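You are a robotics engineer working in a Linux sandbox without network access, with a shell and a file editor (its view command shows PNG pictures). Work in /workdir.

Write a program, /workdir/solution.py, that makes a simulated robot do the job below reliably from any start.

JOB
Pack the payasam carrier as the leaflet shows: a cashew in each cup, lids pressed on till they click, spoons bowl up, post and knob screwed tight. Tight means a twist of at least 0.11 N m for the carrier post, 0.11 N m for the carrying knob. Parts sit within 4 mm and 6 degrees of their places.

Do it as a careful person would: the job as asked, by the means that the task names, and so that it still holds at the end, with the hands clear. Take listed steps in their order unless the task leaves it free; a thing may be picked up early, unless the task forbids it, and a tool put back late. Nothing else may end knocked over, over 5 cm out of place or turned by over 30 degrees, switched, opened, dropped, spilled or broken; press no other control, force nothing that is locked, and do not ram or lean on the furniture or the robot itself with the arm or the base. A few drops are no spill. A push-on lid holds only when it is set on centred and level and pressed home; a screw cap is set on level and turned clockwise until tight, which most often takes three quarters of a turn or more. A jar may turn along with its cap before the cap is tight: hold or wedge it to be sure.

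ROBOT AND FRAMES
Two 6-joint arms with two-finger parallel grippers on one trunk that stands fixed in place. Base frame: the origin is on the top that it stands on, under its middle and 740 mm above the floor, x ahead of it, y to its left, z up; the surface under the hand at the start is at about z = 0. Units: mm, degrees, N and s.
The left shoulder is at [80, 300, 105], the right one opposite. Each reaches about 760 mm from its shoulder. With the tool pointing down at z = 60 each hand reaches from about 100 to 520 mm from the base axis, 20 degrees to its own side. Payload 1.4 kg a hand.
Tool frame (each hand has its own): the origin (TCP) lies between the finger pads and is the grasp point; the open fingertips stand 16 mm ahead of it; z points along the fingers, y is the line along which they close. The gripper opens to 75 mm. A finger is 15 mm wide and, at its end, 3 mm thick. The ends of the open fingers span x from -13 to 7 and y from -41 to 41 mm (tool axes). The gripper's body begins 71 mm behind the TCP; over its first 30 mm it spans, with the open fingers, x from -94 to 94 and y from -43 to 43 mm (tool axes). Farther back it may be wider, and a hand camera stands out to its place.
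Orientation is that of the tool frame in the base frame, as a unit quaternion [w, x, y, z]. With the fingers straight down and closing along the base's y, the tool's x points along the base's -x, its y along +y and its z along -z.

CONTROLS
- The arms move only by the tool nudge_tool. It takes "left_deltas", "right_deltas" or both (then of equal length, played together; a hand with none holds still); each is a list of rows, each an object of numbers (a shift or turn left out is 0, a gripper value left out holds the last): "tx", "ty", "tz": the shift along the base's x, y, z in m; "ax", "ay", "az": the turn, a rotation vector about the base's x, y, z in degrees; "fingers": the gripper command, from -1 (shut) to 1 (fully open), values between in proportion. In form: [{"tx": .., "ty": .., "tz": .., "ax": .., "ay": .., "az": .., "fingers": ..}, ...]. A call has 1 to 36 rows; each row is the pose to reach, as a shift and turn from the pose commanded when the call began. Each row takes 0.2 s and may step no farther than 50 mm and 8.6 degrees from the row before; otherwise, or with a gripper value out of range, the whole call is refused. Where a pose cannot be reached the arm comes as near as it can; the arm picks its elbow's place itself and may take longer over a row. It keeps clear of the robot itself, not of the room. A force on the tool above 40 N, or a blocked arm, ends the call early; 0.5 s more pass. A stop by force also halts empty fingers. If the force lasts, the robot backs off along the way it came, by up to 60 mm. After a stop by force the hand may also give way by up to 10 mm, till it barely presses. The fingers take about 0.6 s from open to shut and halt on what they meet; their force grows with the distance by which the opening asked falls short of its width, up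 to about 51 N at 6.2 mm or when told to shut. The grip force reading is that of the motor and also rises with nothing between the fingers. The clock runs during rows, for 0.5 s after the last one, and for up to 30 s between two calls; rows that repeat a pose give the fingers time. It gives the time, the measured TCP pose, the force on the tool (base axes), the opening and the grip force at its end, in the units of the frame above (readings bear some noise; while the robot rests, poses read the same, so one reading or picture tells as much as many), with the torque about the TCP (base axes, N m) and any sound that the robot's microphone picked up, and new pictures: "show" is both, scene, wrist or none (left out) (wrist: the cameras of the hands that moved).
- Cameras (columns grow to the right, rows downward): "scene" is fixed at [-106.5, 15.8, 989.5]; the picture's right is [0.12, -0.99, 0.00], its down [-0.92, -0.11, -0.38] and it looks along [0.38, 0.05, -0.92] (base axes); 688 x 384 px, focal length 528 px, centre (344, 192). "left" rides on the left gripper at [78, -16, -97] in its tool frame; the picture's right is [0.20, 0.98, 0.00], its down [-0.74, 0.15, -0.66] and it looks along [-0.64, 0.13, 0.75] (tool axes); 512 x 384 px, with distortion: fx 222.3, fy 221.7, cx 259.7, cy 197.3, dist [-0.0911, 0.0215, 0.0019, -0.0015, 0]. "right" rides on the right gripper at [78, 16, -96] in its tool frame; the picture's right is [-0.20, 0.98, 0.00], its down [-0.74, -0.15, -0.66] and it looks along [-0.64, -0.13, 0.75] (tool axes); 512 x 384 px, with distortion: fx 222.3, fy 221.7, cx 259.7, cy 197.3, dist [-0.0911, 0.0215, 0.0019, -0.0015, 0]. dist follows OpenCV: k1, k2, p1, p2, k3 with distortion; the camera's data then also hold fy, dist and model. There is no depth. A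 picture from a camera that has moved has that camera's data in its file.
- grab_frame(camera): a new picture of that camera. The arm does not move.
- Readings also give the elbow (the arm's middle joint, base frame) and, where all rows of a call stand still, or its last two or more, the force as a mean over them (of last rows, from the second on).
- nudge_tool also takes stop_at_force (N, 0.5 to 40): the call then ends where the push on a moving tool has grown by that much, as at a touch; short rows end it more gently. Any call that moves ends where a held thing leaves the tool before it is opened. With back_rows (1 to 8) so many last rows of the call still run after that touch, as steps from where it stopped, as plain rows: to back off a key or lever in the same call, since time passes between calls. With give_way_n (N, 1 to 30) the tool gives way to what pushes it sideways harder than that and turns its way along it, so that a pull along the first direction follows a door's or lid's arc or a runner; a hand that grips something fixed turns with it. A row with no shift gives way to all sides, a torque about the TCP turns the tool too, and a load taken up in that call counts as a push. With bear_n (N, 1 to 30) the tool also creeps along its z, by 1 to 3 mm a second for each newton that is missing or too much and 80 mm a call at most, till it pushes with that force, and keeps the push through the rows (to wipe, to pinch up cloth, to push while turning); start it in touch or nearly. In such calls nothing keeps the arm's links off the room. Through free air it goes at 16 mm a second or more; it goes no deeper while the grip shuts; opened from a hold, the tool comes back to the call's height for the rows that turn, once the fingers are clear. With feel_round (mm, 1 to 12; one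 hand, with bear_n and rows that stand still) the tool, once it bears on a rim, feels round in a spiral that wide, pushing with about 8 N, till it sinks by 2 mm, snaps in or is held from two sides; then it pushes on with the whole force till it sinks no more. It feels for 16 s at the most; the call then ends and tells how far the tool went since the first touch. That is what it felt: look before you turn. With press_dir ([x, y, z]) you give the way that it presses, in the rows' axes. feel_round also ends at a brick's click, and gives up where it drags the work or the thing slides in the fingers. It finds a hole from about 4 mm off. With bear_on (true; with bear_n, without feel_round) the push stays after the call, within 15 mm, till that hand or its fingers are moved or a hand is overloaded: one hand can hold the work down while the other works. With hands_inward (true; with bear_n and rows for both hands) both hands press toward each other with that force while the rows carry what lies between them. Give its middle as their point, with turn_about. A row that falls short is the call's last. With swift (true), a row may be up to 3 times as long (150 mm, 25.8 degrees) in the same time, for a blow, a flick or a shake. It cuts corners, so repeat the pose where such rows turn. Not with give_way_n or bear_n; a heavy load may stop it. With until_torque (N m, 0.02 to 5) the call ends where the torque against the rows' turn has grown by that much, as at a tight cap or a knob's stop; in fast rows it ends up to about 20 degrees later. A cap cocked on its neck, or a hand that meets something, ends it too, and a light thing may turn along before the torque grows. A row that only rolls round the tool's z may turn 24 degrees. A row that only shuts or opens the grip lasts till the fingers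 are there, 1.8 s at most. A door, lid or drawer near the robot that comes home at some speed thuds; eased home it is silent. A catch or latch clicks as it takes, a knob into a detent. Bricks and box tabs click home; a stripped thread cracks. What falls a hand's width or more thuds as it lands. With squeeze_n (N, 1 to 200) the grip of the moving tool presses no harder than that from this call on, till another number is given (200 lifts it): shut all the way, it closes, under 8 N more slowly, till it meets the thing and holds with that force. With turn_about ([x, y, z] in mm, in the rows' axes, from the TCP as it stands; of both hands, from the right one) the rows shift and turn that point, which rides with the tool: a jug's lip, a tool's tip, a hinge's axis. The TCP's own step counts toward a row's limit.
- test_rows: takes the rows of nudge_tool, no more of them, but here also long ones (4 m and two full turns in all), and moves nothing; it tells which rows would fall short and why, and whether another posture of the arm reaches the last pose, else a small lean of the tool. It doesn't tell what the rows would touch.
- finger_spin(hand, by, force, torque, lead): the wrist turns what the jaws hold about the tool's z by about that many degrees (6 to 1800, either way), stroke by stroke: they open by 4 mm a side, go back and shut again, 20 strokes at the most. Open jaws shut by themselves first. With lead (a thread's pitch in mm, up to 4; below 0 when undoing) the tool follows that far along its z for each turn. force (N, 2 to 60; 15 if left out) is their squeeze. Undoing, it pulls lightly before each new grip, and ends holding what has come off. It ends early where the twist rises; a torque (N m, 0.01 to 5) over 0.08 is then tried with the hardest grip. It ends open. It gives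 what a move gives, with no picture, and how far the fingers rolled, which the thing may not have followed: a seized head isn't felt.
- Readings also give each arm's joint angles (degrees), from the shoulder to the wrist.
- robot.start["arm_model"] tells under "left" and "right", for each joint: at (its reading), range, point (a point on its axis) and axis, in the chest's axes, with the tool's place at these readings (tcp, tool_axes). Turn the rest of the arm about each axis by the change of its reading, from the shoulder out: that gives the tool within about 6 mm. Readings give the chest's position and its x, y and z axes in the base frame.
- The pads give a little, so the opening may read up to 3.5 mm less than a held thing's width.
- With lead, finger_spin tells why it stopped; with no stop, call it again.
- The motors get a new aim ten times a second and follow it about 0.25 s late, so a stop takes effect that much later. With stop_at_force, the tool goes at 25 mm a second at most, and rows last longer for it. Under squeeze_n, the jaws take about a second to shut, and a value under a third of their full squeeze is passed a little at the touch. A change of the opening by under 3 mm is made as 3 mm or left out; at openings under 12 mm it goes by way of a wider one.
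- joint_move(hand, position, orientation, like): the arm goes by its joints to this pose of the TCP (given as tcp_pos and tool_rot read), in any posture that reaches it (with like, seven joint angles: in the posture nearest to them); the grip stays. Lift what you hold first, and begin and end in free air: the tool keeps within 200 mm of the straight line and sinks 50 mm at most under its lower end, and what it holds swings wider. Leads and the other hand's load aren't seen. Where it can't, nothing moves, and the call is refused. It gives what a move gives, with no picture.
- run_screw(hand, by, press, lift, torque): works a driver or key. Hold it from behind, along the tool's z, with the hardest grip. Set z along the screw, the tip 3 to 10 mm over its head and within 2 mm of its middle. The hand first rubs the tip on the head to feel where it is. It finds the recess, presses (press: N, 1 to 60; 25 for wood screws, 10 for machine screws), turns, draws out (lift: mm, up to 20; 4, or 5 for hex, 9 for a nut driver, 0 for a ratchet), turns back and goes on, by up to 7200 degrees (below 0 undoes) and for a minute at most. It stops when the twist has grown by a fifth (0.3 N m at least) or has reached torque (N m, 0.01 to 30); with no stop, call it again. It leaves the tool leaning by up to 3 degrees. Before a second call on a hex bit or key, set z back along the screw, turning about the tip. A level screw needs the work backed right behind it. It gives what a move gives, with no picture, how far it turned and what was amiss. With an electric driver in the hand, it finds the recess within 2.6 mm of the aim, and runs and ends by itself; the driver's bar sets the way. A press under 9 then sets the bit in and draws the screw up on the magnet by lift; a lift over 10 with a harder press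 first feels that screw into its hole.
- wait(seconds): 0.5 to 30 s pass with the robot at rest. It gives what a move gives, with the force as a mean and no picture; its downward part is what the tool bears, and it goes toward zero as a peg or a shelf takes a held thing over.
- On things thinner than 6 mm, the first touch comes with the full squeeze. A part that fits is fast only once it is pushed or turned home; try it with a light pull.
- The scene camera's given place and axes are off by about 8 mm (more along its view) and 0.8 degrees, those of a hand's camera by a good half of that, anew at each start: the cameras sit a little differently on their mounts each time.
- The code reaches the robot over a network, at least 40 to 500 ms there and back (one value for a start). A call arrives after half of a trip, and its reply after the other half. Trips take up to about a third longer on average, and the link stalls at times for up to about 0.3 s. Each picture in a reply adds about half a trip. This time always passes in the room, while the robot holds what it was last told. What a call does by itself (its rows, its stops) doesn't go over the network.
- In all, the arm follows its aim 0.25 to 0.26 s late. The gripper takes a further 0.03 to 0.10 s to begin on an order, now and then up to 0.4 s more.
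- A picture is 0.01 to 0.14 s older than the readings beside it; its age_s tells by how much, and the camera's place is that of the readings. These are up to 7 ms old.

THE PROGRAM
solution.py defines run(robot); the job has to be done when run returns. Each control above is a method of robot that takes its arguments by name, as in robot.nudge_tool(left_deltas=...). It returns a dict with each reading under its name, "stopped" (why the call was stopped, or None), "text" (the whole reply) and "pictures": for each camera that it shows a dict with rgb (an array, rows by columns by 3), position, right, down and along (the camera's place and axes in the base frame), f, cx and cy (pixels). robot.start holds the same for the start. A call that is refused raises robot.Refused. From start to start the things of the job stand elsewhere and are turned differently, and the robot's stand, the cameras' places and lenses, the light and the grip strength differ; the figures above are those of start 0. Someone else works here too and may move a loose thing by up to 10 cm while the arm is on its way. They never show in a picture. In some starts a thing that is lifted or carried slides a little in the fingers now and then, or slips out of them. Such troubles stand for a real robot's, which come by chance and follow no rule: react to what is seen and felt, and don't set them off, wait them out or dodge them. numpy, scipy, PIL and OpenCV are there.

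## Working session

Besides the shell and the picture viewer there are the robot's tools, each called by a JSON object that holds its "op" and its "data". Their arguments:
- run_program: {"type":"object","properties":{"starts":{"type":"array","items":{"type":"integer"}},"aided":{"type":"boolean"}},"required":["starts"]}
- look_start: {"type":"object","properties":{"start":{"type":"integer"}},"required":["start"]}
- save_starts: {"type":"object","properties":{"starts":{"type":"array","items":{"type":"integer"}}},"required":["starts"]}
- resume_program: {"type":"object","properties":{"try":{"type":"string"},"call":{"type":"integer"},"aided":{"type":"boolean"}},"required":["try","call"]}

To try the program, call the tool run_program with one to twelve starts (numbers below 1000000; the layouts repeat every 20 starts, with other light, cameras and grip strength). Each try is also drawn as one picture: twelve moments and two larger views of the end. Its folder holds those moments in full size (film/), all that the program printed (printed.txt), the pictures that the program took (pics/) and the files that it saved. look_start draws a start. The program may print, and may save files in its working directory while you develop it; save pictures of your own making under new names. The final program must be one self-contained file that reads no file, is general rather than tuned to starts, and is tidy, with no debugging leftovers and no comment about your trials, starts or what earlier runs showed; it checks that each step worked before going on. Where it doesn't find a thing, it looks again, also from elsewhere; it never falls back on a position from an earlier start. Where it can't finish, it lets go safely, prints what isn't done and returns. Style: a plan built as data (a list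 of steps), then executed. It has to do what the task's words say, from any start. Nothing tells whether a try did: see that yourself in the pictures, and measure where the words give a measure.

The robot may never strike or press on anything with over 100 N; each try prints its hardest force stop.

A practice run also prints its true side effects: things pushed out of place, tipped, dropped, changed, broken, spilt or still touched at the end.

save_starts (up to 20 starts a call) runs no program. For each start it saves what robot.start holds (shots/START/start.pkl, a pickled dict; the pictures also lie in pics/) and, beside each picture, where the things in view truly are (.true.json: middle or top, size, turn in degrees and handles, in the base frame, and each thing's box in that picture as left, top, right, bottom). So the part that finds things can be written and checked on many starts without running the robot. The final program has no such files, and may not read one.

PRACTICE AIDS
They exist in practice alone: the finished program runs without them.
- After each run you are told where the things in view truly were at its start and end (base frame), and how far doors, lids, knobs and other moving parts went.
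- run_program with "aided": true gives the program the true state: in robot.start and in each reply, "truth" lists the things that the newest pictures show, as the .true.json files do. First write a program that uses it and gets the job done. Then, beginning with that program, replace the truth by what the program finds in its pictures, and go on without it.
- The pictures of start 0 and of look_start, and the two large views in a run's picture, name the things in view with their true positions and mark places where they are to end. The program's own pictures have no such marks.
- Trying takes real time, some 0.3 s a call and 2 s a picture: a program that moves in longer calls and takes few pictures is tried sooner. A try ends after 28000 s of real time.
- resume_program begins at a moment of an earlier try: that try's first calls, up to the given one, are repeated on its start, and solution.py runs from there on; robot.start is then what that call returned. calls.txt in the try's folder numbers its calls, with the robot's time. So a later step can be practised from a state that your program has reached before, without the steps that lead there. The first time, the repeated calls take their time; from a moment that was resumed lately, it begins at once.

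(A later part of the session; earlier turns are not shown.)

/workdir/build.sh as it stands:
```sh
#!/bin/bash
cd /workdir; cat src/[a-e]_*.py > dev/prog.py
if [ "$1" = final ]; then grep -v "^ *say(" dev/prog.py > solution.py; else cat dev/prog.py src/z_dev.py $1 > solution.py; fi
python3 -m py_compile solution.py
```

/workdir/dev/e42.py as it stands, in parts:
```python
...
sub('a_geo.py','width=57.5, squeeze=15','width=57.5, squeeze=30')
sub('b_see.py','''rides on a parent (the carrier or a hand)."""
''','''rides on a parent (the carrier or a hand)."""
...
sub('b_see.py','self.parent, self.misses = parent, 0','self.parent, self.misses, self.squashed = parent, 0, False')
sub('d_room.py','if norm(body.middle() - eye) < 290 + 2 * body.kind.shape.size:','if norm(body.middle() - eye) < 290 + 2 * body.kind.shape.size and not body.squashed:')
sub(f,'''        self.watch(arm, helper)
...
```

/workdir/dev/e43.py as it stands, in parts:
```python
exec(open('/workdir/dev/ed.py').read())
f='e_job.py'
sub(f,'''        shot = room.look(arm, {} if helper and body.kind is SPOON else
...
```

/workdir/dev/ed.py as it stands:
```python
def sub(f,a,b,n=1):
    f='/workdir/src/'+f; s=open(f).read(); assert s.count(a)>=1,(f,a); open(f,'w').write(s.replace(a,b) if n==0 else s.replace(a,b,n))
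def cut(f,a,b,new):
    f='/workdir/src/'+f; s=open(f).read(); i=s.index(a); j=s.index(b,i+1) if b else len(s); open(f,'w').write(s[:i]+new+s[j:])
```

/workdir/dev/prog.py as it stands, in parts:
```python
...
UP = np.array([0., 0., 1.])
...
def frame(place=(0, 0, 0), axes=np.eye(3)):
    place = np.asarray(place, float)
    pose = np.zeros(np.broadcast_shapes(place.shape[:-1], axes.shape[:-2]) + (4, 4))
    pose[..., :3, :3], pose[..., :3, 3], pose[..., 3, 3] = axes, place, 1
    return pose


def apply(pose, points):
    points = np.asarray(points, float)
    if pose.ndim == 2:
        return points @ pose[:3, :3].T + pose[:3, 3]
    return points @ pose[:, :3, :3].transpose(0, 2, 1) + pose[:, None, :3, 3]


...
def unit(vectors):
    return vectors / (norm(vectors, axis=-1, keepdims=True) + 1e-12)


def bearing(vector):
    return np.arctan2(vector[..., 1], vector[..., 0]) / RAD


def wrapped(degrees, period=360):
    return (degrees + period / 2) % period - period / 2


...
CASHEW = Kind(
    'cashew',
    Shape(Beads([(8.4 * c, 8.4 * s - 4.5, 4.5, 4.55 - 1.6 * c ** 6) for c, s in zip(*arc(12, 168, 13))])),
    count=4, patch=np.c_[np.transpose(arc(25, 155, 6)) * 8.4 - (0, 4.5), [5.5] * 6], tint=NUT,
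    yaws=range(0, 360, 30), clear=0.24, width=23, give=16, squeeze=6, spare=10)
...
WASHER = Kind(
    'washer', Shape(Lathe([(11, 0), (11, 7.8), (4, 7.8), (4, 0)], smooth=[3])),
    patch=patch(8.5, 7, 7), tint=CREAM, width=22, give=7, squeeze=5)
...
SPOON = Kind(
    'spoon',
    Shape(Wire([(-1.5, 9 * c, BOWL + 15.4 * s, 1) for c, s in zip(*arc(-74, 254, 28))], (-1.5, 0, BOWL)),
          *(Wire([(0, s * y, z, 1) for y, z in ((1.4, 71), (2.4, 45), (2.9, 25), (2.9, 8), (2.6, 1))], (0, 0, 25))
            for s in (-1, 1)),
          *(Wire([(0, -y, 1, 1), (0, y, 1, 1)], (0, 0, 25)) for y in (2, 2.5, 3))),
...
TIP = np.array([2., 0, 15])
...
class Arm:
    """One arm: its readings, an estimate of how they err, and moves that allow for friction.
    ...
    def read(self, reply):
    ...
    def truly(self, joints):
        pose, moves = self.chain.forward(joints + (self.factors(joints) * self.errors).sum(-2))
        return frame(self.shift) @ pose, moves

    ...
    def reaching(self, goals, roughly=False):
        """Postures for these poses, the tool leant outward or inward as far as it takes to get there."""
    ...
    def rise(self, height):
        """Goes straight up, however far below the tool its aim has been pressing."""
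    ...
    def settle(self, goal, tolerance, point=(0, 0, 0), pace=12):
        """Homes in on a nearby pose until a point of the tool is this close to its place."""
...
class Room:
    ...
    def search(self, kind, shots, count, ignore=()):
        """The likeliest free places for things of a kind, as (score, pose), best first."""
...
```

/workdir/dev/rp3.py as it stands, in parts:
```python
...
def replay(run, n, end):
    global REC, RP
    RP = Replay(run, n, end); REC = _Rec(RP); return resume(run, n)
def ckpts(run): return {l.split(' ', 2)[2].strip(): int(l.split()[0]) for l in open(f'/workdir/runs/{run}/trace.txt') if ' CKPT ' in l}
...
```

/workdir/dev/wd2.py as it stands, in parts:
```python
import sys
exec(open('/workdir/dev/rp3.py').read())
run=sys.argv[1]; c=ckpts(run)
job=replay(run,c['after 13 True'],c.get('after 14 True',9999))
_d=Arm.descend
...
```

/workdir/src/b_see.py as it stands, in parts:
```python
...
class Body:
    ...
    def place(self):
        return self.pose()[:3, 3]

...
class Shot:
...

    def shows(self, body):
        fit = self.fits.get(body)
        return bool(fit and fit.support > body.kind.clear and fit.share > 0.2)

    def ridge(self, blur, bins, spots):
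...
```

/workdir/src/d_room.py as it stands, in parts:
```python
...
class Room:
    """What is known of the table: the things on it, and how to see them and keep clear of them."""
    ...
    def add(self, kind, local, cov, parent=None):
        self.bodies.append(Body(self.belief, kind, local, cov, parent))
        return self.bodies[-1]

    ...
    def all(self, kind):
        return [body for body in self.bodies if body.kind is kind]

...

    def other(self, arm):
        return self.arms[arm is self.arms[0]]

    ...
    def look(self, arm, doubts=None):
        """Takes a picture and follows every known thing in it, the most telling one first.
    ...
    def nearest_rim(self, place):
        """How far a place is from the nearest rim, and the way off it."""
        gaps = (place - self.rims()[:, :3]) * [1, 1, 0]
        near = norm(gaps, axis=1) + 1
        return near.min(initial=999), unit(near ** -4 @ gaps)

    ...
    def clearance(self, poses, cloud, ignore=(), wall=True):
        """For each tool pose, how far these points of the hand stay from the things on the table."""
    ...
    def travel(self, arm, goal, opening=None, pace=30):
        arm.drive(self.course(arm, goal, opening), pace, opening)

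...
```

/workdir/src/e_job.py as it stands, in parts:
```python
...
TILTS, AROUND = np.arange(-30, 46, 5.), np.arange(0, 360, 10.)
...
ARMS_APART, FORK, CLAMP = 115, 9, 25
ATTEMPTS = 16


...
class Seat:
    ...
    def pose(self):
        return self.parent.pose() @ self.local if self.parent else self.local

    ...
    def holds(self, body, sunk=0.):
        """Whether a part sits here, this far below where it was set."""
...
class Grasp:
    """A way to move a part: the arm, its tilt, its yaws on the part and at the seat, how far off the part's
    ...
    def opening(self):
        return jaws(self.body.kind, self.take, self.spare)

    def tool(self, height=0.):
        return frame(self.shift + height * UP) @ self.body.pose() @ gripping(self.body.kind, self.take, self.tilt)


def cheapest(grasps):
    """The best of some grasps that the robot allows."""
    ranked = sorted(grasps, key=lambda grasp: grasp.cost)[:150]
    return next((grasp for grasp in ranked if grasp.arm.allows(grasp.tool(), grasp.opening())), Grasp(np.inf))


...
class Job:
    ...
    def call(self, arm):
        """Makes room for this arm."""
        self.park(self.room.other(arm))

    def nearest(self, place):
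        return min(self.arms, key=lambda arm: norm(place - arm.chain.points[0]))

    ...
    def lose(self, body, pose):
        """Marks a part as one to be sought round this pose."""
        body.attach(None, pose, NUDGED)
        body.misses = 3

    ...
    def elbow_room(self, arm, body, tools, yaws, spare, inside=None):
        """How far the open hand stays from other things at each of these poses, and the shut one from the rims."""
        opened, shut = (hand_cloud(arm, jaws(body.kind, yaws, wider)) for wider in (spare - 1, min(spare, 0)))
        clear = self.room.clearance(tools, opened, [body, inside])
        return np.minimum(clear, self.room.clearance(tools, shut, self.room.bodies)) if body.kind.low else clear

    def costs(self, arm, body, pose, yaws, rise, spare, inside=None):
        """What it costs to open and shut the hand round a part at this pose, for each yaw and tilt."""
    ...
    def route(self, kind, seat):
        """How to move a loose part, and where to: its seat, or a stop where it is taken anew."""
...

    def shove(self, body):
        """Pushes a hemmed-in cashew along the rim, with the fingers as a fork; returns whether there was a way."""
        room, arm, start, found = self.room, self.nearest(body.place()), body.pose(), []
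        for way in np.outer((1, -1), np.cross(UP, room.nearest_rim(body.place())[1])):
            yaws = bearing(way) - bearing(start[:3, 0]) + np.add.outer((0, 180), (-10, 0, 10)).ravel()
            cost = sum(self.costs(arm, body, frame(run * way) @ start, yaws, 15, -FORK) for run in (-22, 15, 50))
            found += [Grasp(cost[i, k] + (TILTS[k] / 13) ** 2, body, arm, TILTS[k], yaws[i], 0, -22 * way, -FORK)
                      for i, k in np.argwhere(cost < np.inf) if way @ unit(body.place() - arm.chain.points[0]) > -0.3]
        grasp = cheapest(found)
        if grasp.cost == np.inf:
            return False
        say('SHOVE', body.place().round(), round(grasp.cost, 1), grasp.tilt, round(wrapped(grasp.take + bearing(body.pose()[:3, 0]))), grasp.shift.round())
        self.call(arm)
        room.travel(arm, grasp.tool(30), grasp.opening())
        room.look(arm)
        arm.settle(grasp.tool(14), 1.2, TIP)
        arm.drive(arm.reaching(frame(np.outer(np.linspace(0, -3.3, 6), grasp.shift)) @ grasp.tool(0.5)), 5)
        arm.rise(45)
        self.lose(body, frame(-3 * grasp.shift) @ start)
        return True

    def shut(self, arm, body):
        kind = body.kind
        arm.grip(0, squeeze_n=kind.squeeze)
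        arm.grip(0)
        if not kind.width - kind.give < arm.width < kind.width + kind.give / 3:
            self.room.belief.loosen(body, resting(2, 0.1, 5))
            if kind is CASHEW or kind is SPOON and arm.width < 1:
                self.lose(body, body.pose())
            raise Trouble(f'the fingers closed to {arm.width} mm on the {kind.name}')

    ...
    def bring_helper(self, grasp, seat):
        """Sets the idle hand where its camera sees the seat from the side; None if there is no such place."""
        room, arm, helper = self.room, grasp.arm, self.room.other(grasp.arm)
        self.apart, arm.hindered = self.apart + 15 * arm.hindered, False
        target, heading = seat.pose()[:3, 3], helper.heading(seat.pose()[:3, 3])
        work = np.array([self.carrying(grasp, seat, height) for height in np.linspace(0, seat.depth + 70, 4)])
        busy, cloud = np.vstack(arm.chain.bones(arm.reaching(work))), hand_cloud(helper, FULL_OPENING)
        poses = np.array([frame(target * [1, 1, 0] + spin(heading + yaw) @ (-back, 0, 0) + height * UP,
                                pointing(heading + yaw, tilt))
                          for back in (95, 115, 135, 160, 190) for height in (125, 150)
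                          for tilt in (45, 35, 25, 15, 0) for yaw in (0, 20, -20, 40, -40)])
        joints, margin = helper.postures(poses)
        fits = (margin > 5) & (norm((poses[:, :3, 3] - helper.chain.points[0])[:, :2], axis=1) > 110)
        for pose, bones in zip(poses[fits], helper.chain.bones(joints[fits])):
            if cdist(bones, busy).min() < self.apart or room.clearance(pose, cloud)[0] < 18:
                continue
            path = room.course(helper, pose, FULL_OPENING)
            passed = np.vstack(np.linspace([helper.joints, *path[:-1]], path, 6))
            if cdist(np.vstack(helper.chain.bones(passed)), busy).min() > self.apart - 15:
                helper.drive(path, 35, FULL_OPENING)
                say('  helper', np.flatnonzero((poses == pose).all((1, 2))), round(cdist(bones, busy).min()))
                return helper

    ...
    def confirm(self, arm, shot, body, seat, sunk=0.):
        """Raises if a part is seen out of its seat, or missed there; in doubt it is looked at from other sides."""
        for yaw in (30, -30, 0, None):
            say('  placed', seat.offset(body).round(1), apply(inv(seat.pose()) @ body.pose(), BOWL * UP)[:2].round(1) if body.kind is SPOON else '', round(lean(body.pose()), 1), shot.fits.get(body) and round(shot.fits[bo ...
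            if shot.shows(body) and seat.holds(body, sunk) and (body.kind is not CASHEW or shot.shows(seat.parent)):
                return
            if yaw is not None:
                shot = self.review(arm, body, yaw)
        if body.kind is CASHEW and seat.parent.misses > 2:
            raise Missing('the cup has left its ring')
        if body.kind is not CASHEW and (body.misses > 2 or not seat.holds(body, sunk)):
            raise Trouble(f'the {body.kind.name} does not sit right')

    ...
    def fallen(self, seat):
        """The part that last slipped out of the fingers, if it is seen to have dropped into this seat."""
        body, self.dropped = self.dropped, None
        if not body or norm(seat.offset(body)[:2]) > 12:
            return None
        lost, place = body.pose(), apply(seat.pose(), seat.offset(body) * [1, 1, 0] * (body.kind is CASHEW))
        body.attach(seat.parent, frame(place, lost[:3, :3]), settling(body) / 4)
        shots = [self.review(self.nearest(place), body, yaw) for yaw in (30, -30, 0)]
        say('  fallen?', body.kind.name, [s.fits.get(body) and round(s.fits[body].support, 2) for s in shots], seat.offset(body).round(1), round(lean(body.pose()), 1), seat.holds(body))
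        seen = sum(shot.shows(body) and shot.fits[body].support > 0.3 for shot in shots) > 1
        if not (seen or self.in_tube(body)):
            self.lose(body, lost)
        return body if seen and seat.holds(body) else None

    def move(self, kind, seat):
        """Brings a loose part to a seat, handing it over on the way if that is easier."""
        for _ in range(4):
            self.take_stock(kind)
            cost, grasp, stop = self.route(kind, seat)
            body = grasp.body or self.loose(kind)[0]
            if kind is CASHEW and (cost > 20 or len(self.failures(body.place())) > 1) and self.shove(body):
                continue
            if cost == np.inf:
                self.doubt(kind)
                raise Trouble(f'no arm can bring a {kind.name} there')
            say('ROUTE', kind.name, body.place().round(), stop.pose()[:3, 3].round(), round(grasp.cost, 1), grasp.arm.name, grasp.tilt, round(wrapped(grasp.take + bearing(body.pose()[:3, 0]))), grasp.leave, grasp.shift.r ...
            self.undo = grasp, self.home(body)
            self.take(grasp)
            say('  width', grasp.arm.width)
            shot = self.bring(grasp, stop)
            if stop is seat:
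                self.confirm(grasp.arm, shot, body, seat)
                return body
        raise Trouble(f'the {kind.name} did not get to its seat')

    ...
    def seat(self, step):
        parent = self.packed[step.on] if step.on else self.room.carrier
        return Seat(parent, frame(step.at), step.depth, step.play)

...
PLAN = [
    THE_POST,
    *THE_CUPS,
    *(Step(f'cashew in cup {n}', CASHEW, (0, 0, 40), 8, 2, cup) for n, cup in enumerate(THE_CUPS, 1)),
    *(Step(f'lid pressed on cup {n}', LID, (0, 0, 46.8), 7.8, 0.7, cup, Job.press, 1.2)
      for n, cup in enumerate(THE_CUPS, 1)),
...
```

View /workdir/v/m.png

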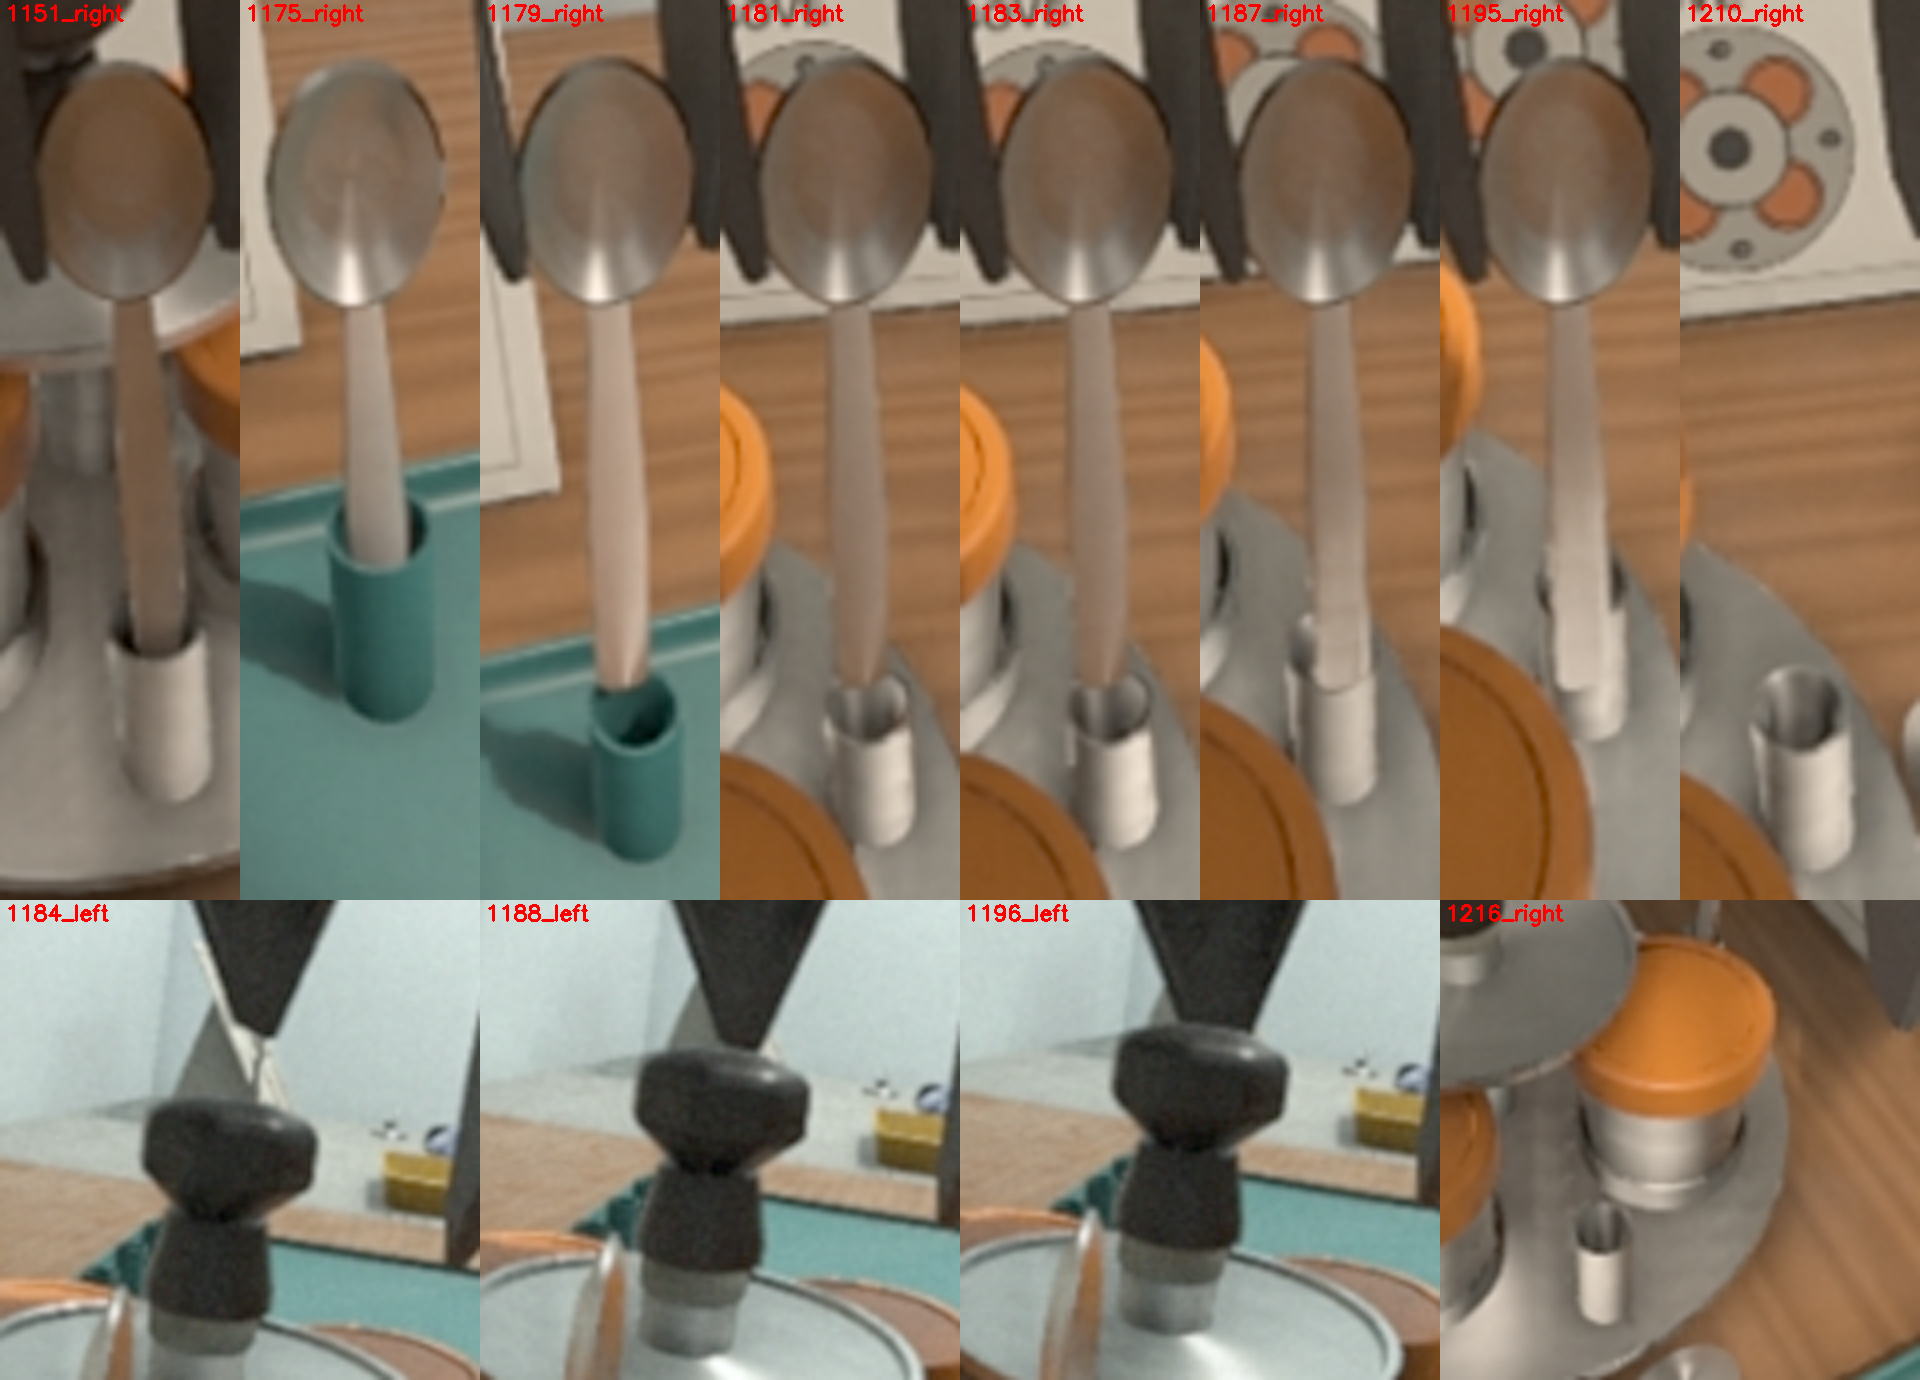

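```bash
cd /workdir; cat > dev/hs.py <<'E'
import glob,re,sys
for r in sorted(glob.glob('runs/04[2-8]_*/trace.txt')):
    L=open(r).read().split('\n'); step=None
    for i,l in enumerate(L):
        if ' STEP ' in l: step=int(l.split()[2])
        if ' ROUTE ' in l: route=l; 
        if step and step>=16 and '  width' in l:
            seg=[]
            for m in L[i+1:]:
                if ' seen ' in m or 'TROUBLE' in m: break
                seg.append(m)
            arm='r' if ' right ' in route else 'l'
            h=[m for m in seg if 'helper' in m]
            out=[]
            for m in seg:
                if ' look ' in m:
                    s=re.search(r'spoon:([\d.]+)/([\d.]+)(>\[[^]]*\])?(?!.*spoon:)',m); e=re.search(r'ERR\[([^]]*)\] (\d+)/(\d+)',m)
                    if m.split()[2]!=arm: out.append((f"{s[1][1:]}/{s[2]}"+(f">{float(s[3][2:-1].split()[4]):.0f}" if s[3] else '') if s else '---'))
                    last=e and ' '.join(e[1].replace('.','').split())+f' {e[2]}/{e[3]}'
            tube=(4 if 'relay' in route else step-15)
            if tube in map(int,sys.argv[1]): print(r[5:-10].replace('_start','_'),tube,arm,h[0].split('helper')[1] if h else 'NOHELP',*out,'|',last)
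E
python3 dev/hs.py 4; echo; python3 dev/hs.py 1 | cut -c1-90
```

```text
042_81 4 r  [150] 131 .46/0.8 .51/0.6 .42/0.5 | 0 1 -2 1/0
042_93 4 r  [150] 123 .49/0.8 .42/0.6 .36/0.5 | -0 -0 -1 1/0
042_96 4 r  [150] 139 .49/0.8 .51/0.6 .52/0.5 | 1 0 -2 1/1
042_96 4 r  [150] 146 .57/0.8 .53/0.6 .53/0.5 | 1 0 -2 2/0
042_98 4 r  [152] 137 .47/0.8 .46/0.6 .45/0.5 | -1 0 -1 1/1
042_98 4 r  [152] 133 .48/0.8 .51/0.6 .50/0.4 | -0 0 -0 1/0
042_98 4 l  [101] 122 .60/0.8>0 .50/0.8 .39/0.6 | 1 1 -3 1/0
042_99 4 r  [150] 139 .35/0.8 .44/0.6 .36/0.5 | 1 -0 -1 0/0
043_200 4 r  [150] 123 .49/0.8>1 .52/0.7 .49/0.6 | 2 -0 -1 1/2
043_200 4 r  [150] 121 .39/0.8 .28/0.6 .21/0.5 | 1 0 -0 1/1
043_200 4 r  [150] 120 .40/0.8 .29/0.6 .30/0.5 | 3 -0 -0 1/3
043_202 4 r  [104] 125 --- --- --- | 1 -0 -0 0/3
043_213 4 r  [150] 126 .45/0.8 .54/0.6 .51/0.5 | 0 -0 -1 1/0
043_218 4 r  [152] 136 .34/0.8 .50/0.6 .39/0.5>0 | -0 -0 0 1/1
043_218 4 r  [152] 133 .44/0.8 .41/0.6 .44/0.5 | 1 -0 -1 1/1
043_97 4 r  [150] 143 .53/0.8>3 .54/0.6>-0 .52/0.5 | 0 1 -2 1/0
043_99 4 r  [150] 146 .40/0.8 .41/0.6 .30/0.5>0 | 1 -1 -2 1/0
043_99 4 r  [150] 146 .47/0.8 .49/0.6 .37/0.5 | 1 -0 -2 1/0
044_221 4 r  [150] 134 .52/0.8>2 .40/0.7>0 .39/0.6 | 1 -0 -1 2/1
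044_221 4 r  [150] 138 .47/0.8 .41/0.6 .36/0.5 | 2 -0 -0 2/2
044_221 4 l  [151] 141 .51/0.8 .43/0.8 .33/0.6>-2 | 2 0 -2 1/3
044_225 4 r  [152] 127 .46/0.8 .43/0.6 .45/0.4>4 | 0 -1 -1 2/0
044_225 4 r  [152] 127 .54/0.8>1 .51/0.6 .52/0.5>0 | 1 -0 -0 1/1
044_236 4 r  [150] 138 .49/0.8 .49/0.6 .41/0.5>0 | 1 -0 -0 1/3
044_99 4 r  [150] 139 .40/0.8 .38/0.6>0 .28/0.5>1 | 0 -1 -2 0/0
044_99 4 r  [125] 118 .33/0.8 .37/0.7 .38/0.6 | 2 -1 -1 1/0
046_209 4 r  [125] 119 .40/0.7 .43/0.6 .45/0.5 | -1 -0 -1 2/1
046_222 4 r  [104] 125 .20/0.5 .19/0.5 .20/0.5 | -0 -0 -0 1/0
046_230 4 r  [150] 124 .47/0.8>1 .49/0.6 .33/0.5 | 0 0 -1 1/0
046_245 4 r  [177] 115 .55/0.7 .50/0.6 .47/0.5 | 1 0 -1 1/1
046_248 4 r  [152] 123 .53/0.6 .42/0.5 .49/0.4>0 | 1 0 0 0/1
046_248 4 r  [179] 117 .19/0.2 .21/0.6 --- | 3 -0 -0 1/3
046_259 4 r  [150] 143 .37/0.8 .43/0.5 .36/0.4 | 1 0 1 1/1
046_259 4 r  [150] 146 .41/0.8 .47/0.6 .39/0.5 | 2 -1 -1 2/1
048_100 4 r  [150] 121 .56/0.8 .51/0.7 .50/0.6 | 2 -0 -1 1/2
048_100 4 r  [150] 121 .36/0.8 .34/0.6 .30/0.5 | 2 -0 -1 1/3
048_279 4 r  [125] 115 .38/0.8 .32/0.6 .32/0.5 | 1 -1 -1 1/1

042_81 1 r  [150] 116 .41/0.9 .44/0.7 .42/0.6 | 3 -1 -2 1/4
042_93 1 r  [152] 132 .39/0.7 .42/0.6 .50/0.5>1 | 1 -2 -1 1/1
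042_93 1 l  [101] 118 .41/0.8>-3 .46/0.7>1 .26/0.5 | 2 -1 -2 0/2
042_96 1 r  [150] 119 .54/0.7 .43/0.6 .42/0.5>1 | -0 1 -2 0/1
042_98 1 l  [151] 130 .57/0.8>0 .50/0.6>1 .39/0.5 | 1 -1 -2 1/1
042_99 1 r  [102] 125 .48/0.8 .42/0.7 .31/0.5>0 | 1 -1 -3 2/1
043_200 1 r  [152] 117 .60/0.8 .62/0.6>1 .60/0.5>2 | 0 0 -2 1/1
043_202 1 r  [104] 117 .50/0.8>4 .48/0.6>2 .52/0.4>1 | 1 -0 -1 1/1
043_213 1 r  [152] 131 .39/0.7 .35/0.6 .36/0.5>1 | 0 -1 -2 0/0
043_218 1 l  [150] 115 .34/0.7>2 .28/0.6>4 .36/0.5>1 | -0 -0 -1 1/0
043_97 1 r  [152] 138 .44/0.8>0 .37/0.6 .34/0.5>1 | 1 -0 -2 1/1
043_99 1 r  [102] 126 .52/0.7>-0 .46/0.6 .55/0.5>-0 | 3 -1 -2 1/3
044_221 1 r  [102] 117 .36/0.8>-1 .48/0.6>0 .45/0.5 | -1 1 -2 1/0
044_225 1 l  [150] 121 .42/0.8 .34/0.6 .32/0.5>1 | 1 0 -1 0/0
044_236 1 r  [150] 123 .51/0.7 .40/0.7 .50/0.6 | 1 -0 -2 0/1
044_99 1 r  [102] 130 .49/0.8>-0 .45/0.6>-1 .43/0.5>-0 | 3 -2 -3 1/3
046_209 1 r  [100] 117 .54/0.8>1 .57/0.6 .58/0.5>1 | 1 -1 -1 1/0
046_222 1 r  [104] 119 .57/0.8>4 .58/0.6>2 .62/0.4>1 | 0 -0 -2 1/1
046_230 1 r  [152] 123 .59/0.7 .56/0.6>2 .54/0.5>3 | -1 0 -2 1/0
046_245 1 l  [150] 124 .44/0.8>3 .49/0.6>1 .37/0.5>1 | 0 -0 -1 2/0
046_248 1 l  [151] 125 .43/0.8>0 .42/0.6>2 .44/0.5>2 | 1 0 -2 1/1
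046_259 1 r  [102] 124 .49/0.7>0 .43/0.6 .45/0.5 | 3 0 -3 1/4
048_100 1 r  [152] 117 .63/0.8 .58/0.6>4 .54/0.5>2 | 0 0 -2 1/0
048_279 1 r  [102] 124 .48/0.7>0 .42/0.6 .39/0.4 | 2 -1 -1 1/2
048_279 1 r  [102] 122 .41/0.8>1 .39/0.6 .31/0.5 | 2 -1 -2 0/1
```

```bash
cd /workdir; sed "s/if ' seen ' in m or/if ' first ' in m or/" dev/hs.py > /tmp/hs2.py; python3 /tmp/hs2.py 1234 | awk -F'|' '{split($2,a," "); k=a[1]+0" "a[4]; c[k]++} END{for(k in c) print k, c[k]}' | sort -n | tr '\n' ';'; echo;  python3 /tmp/hs2.py 1234 | awk -F'|' '{split($2,a," "); if (a[1]>=3||a[1]<=-2||a[2]>=2||a[2]<=-2) print}'; for t in 2 3; do python3 dev/hs.py $t | awk '{print $2,$3,$4,$6,$7,$8}' | awk '{print $1,$2,$3}' | sort | uniq -c | tr '\n' ';'; echo; done; python3 dev/hs.py 23 | grep -E "NOHELP|---|\.[012][0-9]/|/0\.[0-3]"
```

```text
-1 0/0 1;-1 0/1 1;-1 1/0 2;-1 1/1 1;-1 2/0 1;-1 2/2 1;-1 2/3 1;0 0/0 1;0 0/1 5;0 1/0 15;0 1/1 12;0 1/2 1;0 2/0 1;0 2/1 3;0 5/5 1;1 0/0 3;1 0/1 5;1 1/0 21;1 1/1 22;1 1/3 1;1 2/0 1;1 2/1 5;1 2/2 3;1 2/3 1;1 3/1 1;2 0/1 3;2 1/0 5;2 1/1 5;2 2/1 3;2 3/2 1;
      9 2 l [100];      2 2 l [101];      4 2 l [150];      1 2 r [100];      5 2 r [102];      1 2 r [150];      7 2 r [152];      2 2 r [154];
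      6 3 l [100];      1 3 l [150];      1 3 l [51];      3 3 r NOHELP;     11 3 r [100];      2 3 r [102];      2 3 r [104];      7 3 r [150];      1 3 r [157];
042_96 2 r  [152] 127 .58/0.8 .56/0.8 .28/0.6>0 | 1 0 -0 1/4
042_99 3 r  [100] 132 .46/0.8>-0 .42/0.8 .26/0.7 | 2 -0 -0 2/2
044_225 3 r NOHELP | 1 0 -2 1/0
046_245 3 r NOHELP | 1 0 -1 0/1
046_248 3 r NOHELP | 0 -0 -1 0/0
```

```bash
cd /workdir; python3 - <<'E'
import glob,re
first=[];seqs=[]
for r in sorted(glob.glob('runs/04[2-8]_*/trace.txt')):
    step=None;cur=[]
    for l in open(r):
        if ' STEP ' in l: step=int(l.split()[2])
        if step and step>=16:
            if '  placed' in l: cur.append(l.split()[-1])
            elif cur and ('TRUE' in l or 'TROUBLE' in l):
                seqs.append((cur,'T' if 'TROUBLE' in l else ''));cur=[]
print(len(seqs)); print(sorted(float(s[-1]) for s,t in seqs if not t and s[-1]!='None'))
print([(s,t) for s,t in seqs if len(s)>1])
E
grep -h -A1 SHOVE runs/04[2-8]_*/trace.txt | grep SHOVE | wc -l; grep SHOVE runs/04[2-8]_*/trace.txt | cut -c6-110; grep -n "CASHEW = " -A5 src/a_geo.py | tail -2
```

```text
120
[0.24, 0.24, 0.27, 0.28, 0.28, 0.29, 0.3, 0.3, 0.31, 0.32, 0.32, 0.32, 0.33, 0.33, 0.33, 0.34, 0.34, 0.34, 0.34, 0.34, 0.35, 0.35, 0.35, 0.35, 0.35, 0.35, 0.35, 0.35, 0.36, 0.36, 0.36, 0.37, 0.37, 0.37, 0.37, 0.38, 0.38, 0.38, 0.38, 0.38, 0.39, 0.39, 0.39, 0.39, 0.39, 0.39, 0.39, 0.4, 0.41, 0.41, 0.41, 0.41, 0.41, 0.42, 0.42, 0.42, 0.42, 0.43, 0.43, 0.43, 0.43, 0.43, 0.44, 0.44, 0.44, 0.45, 0.45, 0.45, 0.45, 0.45, 0.45, 0.45, 0.46, 0.46, 0.46, 0.46, 0.47, 0.47, 0.47, 0.47, 0.48, 0.49, 0.49, 0.5, 0.51, 0.51, 0.51, 0.52, 0.52, 0.54, 0.56, 0.67]
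[(['0.42', '0.3', '0.4', '0.29'], 'T'), (['0.25', '0.36', '0.44', '0.12'], 'T'), (['0.39', '0.36', '0.41', '0.34'], 'T'), (['0.31', '0.26', '0.19', '0.39'], 'T'), (['0.46', '0.3', '0.36', '0.32'], 'T'), (['0.4', '0.29', '0.29', '0.36'], 'T'), (['0.49', '0.35', '0.3', '0.36'], 'T'), (['0.32', '0.32', '0.33', '0.36'], 'T'), (['0.37', '0.39', '0.29', '0.38'], 'T'), (['0.29', '0.36', '0.4', '0.34'], 'T'), (['0.37', '0.34', '0.34', '0.28'], 'T'), (['0.32', '0.27', '0.19', '0.17'], 'T'), (['0.26', '0.43', '0.47', '0.33'], 'T'), (['0.37', '0.3', '0.34', '0.25'], 'T'), (['0.37', '0.41', '0.36', '0.48'], 'T'), (['0.51', '0.29', '0.34', '0.38'], 'T'), (['0.3', '0.19', '0.39', '0.38'], 'T'), (['0.29', '0.31', '0.41', '0.3'], 'T'), (['0.49', '0.28', '0.25', '0.44'], 'T'), (['0.4', '0.29', '0.33', '0.3'], 'T'), (['0.45', '0.57', '0.47', '0.7'], 'T'), (['0.38', '0.33', '0.37', '0.41'], 'T'), (['0.47', '0.49', '0.37', '0.22'], 'T'), (['0.52', '0.38'], ''), (['0.38', '0.31', '0.36', '0.26'], 'T'), (['0.42', '0.32', '0.37', '0.31'], 'T'), (['0.4', '0.49', '0.31', '0.24'], 'T'), (['0.47', '0.45', '0.34', '0.32'], 'T'), (['0.31', '0.45', '0.4', '0.44'], 'T')]
2
042_start96/trace.txt:555 SHOVE [142. 358.  -0.] 24.1 -30.0 100 [  0. -22.   0.]
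044_start236/trace.txt:492 SHOVE [143. 358.  -0.] 37.3 -20.0 91 [  0. -22.   0.]
272-    yaws=range(0, 360, 30), clear=0.24, width=23, give=16, squeeze=6, spare=10)
273-LID = Kind(
```

```bash
cd /workdir; cp -r src src_bak10; cat > /tmp/e3.py <<'E'
exec(open('/workdir/dev/ed.py').read())
f='e_job.py'
sub('b_see.py',"""    def shows(self, body):
        fit = self.fits.get(body)
        return bool(fit and fit.support > body.kind.clear and fit.share > 0.2)
""","""    def shows(self, body, least=0.):
        fit = self.fits.get(body)
        return bool(fit and fit.support > max(body.kind.clear, least) and fit.share > 0.2)
""")
sub(f,"ATTEMPTS = 16\n","PLAINLY, ATTEMPTS = 0.29, 16\n")
sub(f,"seen = sum(shot.shows(body) and shot.fits[body].support > 0.3 for shot in shots) > 1","seen = sum(shot.shows(body, PLAINLY) for shot in shots) > 1")
sub(f,"""            if shot.shows(body) and seat.holds(body, sunk) and (body.kind is not CASHEW or shot.shows(seat.parent)):
                return
""","""            seen = shot.shows(body, PLAINLY) and (body.kind is not CASHEW or shot.shows(seat.parent))
            if seen and seat.holds(body, sunk):
                return
""")
sub(f,"if body.kind is not CASHEW and (body.misses > 2 or not seat.holds(body, sunk)):","if body.kind is SPOON or body.kind is not CASHEW and (body.misses > 2 or not seat.holds(body, sunk)):")
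sub('d_room.py',"""    def other(self, arm):
""",'''    def behind_knob(self, target, eye):
        """Whether the line of sight to a place runs close by the carrier's axis."""
        ray, axis = (target - eye)[:2], (self.carrier.place() - eye)[:2]
        return norm(axis - ray * np.clip(axis @ ray / (ray @ ray), 0, 1)) < 24

    def other(self, arm):
''')
sub(f,"""            if cdist(bones, busy).min() < self.apart or room.clearance(pose, cloud)[0] < 18:
                continue
""","""            hidden = arm.held.kind is SPOON and room.behind_knob(target, (pose @ helper.camera.local)[:3, 3])
            if hidden or cdist(bones, busy).min() < self.apart or room.clearance(pose, cloud)[0] < 18:
                continue
""")
cut(f,"    def shove(self, body):","    def shut(self, arm, body):",'''    def shove(self, body):
        """Pushes a hemmed-in part along the rim, with the fingers as a fork; returns whether there was a way."""
        room, arm, start, found = self.room, self.nearest(body.place()), body.pose(), []
        off = room.nearest_rim(body.place())[1]
        veer = np.outer((3, 3, 6, 11, 16), off) * (body.kind is WASHER)

        def track(way):
            return frame(np.outer((-22, 0, 15, 32, 50), way) + veer)

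        for way in np.outer((1, -1), np.cross(UP, off)):
            yaws = bearing(way) - bearing(start[:3, 0]) + np.add.outer((0, 180), (-10, 0, 10)).ravel()
            cost = sum(self.costs(arm, body, shift @ start, yaws, 15, -FORK) for shift in track(way)[::2])
            found += [Grasp(cost[i, k] + (TILTS[k] / 13) ** 2, body, arm, TILTS[k], yaws[i], 0, veer[0] - 22 * way, -FORK)
                      for i, k in np.argwhere(cost < np.inf) if way @ unit(body.place() - arm.chain.points[0]) > -0.3]
        grasp = cheapest(found)
        if grasp.cost == np.inf:
            return False
        say('SHOVE', body.place().round(), round(grasp.cost, 1), grasp.tilt, round(wrapped(grasp.take + bearing(body.pose()[:3, 0]))), grasp.shift.round())
        shifts = track(unit(veer[0] - grasp.shift)) @ frame(-grasp.shift)
        self.call(arm)
        room.travel(arm, grasp.tool(30), grasp.opening())
        room.look(arm)
        arm.settle(grasp.tool(14), 1.2, TIP)
        arm.drive(arm.reaching(shifts @ grasp.tool(0.5)), 5)
        arm.rise(45)
        self.lose(body, shifts[-1] @ start)
        return True

''')
sub(f,"if kind is CASHEW and (cost > 20 or","if kind in (CASHEW, WASHER) and (cost > 20 or")
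E
python3 /tmp/e3.py; ./build.sh; cat > /tmp/g.py <<'E'
exec(open('/workdir/dev/rp3.py').read())
def say(*a): print('   ',*a)
for run in ('048_start279','046_start259','044_start99','048_start100'):
  for dx in (0,3.5):
    c=ckpts(run); job=replay(run,c['after 13 True'],9999); room=job.room
    w=room.all(WASHER)[0]; w.local[0,3]+=dx
    Arm.allows=lambda *a:True
    Job.call=Room.travel=Room.look=Arm.settle=Arm.rise=lambda *a:None
    def drive(s,p,*a): print('    path',[apply(x,TIP).round() for x in s.truly(p)[0]])
    Arm.drive=drive
    print(run,w.place().round(),'route',round(job.route(WASHER,job.seat(PLAN[14]))[0],1))
    job.shove(w); w.misses=0
    c,g,s=job.route(WASHER,job.seat(PLAN[14])); print('    after',w.place().round(),round(c,1),g.tilt,g.body and round(wrapped(g.take+bearing(w.pose()[:3,0]))),g.body and job.elbow_room(g.arm,w,g.tool(),g.take,g.spare).round(1))
E
OMP_NUM_THREADS=1 python3 /tmp/g.py 2>&1 | sed 's/array//g; s/  */ /g'; awk 'length>120 && !/say\(/' src/*.py | grep -v "^ *_\|^def _" | head -3 | cut -c1-130
```

```text
048_start279 [ 192. -306. -0.] route 28.2
 SHOVE [ 192. -306. -0.] 8.0 0.0 -90 [-3. 22. 0.]
 path [([ 189., -284., 2.]), ([ 189., -306., 2.]), ([ 186., -321., 2.]), ([ 181., -338., 2.]), ([ 176., -356., 2.])]
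 after [ 179. -378. -0.] 3.0 15.0 20 [7.5]
048_start279 [ 195. -306. -0.] route 32.9
 SHOVE [ 195. -306. -0.] 17.8 0.0 -90 [-3. 22. 0.]
 path [([ 192., -284., 2.]), ([ 192., -306., 2.]), ([ 189., -321., 2.]), ([ 184., -338., 2.]), ([ 180., -356., 2.])]
 after [ 183. -378. -0.] 4.0 15.0 20 [7.5]
046_start259 [ 191. -306. -0.] route 21.7
 SHOVE [ 191. -306. -0.] 5.6 0.0 -90 [-3. 22. 0.]
 path [([ 188., -284., 2.]), ([ 189., -306., 2.]), ([ 186., -321., 2.]), ([ 181., -338., 2.]), ([ 176., -356., 2.])]
 after [ 179. -378. -0.] 2.9 15.0 30 [7.4]
046_start259 [ 195. -306. -0.] route 34.0
 SHOVE [ 195. -306. -0.] 10.6 0.0 -90 [-3. 22. 0.]
 path [([ 192., -284., 2.]), ([ 192., -306., 2.]), ([ 189., -321., 2.]), ([ 184., -338., 2.]), ([ 179., -356., 2.])]
 after [ 182. -378. -0.] 3.3 15.0 20 [7.]
044_start99 [ 189. -305. 0.] route 21.3
 SHOVE [ 189. -305. 0.] 5.6 0.0 -90 [-3. 22. 0.]
 path [([ 186., -283., 2.]), ([ 186., -305., 2.]), ([ 183., -320., 2.]), ([ 178., -337., 2.]), ([ 173., -355., 2.])]
 after [ 176. -377. 0.] 2.4 15.0 30 [7.9]
044_start99 [ 192. -305. 0.] route 26.9
 SHOVE [ 192. -305. 0.] 8.9 0.0 -90 [-3. 22. 0.]
 path [([ 189., -283., 2.]), ([ 189., -305., 2.]), ([ 186., -320., 2.]), ([ 182., -337., 2.]), ([ 177., -355., 2.])]
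 after [ 180. -377. 0.] 3.0 15.0 20 [7.7]
048_start100 [ 367. -261. 4.] route 5.7
 after [ 367. -261. 4.] 5.7 25.0 50 [4.4]
048_start100 [ 370. -261. 4.] route 5.6
 after [ 370. -261. 4.] 5.6 30.0 50 [4.9]
            found += [Grasp(cost[i, k] + (TILTS[k] / 13) ** 2, body, arm, TILTS[k], yaws[i], 0, veer[0] - 22 * way, -FORK)
            odd = [l for l in rep['text'].split('\n') if l and not l.startswith(('left_', 'right_', 'left joints', 'right joints',
        def persistent_load(s, p): return REC if p == 'R' else PLAN[int(p[1:])] if p[0] == 'S' else (_KINDS if p[0] == 'K' else _C
```

```bash
cd /workdir && wc -l src/*.py && cat build.sh && ls runs | tail -15 && md5sum solution.py dev/final*.py
```

```text
   303 src/a_geo.py
   233 src/b_see.py
   263 src/c_arm.py
   332 src/d_room.py
   895 src/e_job.py
   106 src/z_dev.py
  2132 total
#!/bin/bash
cd /workdir; cat src/[a-e]_*.py > dev/prog.py
if [ "$1" = final ]; then grep -v "^ *say(" dev/prog.py > solution.py; else cat dev/prog.py src/z_dev.py $1 > solution.py; fi
python3 -m py_compile solution.py
046_start259
047_start100
047_start103
047_start106
047_start111
047_start114
047_start117
048_start100
048_start279
049_start101
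049_start102
049_start104
049_start105
049_start107
049_start119
eddfde2b5a5d6cb2ab1c9c32a7db7d28  solution.py
9fcbdcb0afd68eb4d1a1406ccbabbc93  dev/final1.py
3e15bf9a7d2ce5b42725c978613f2599  dev/final2.py
```

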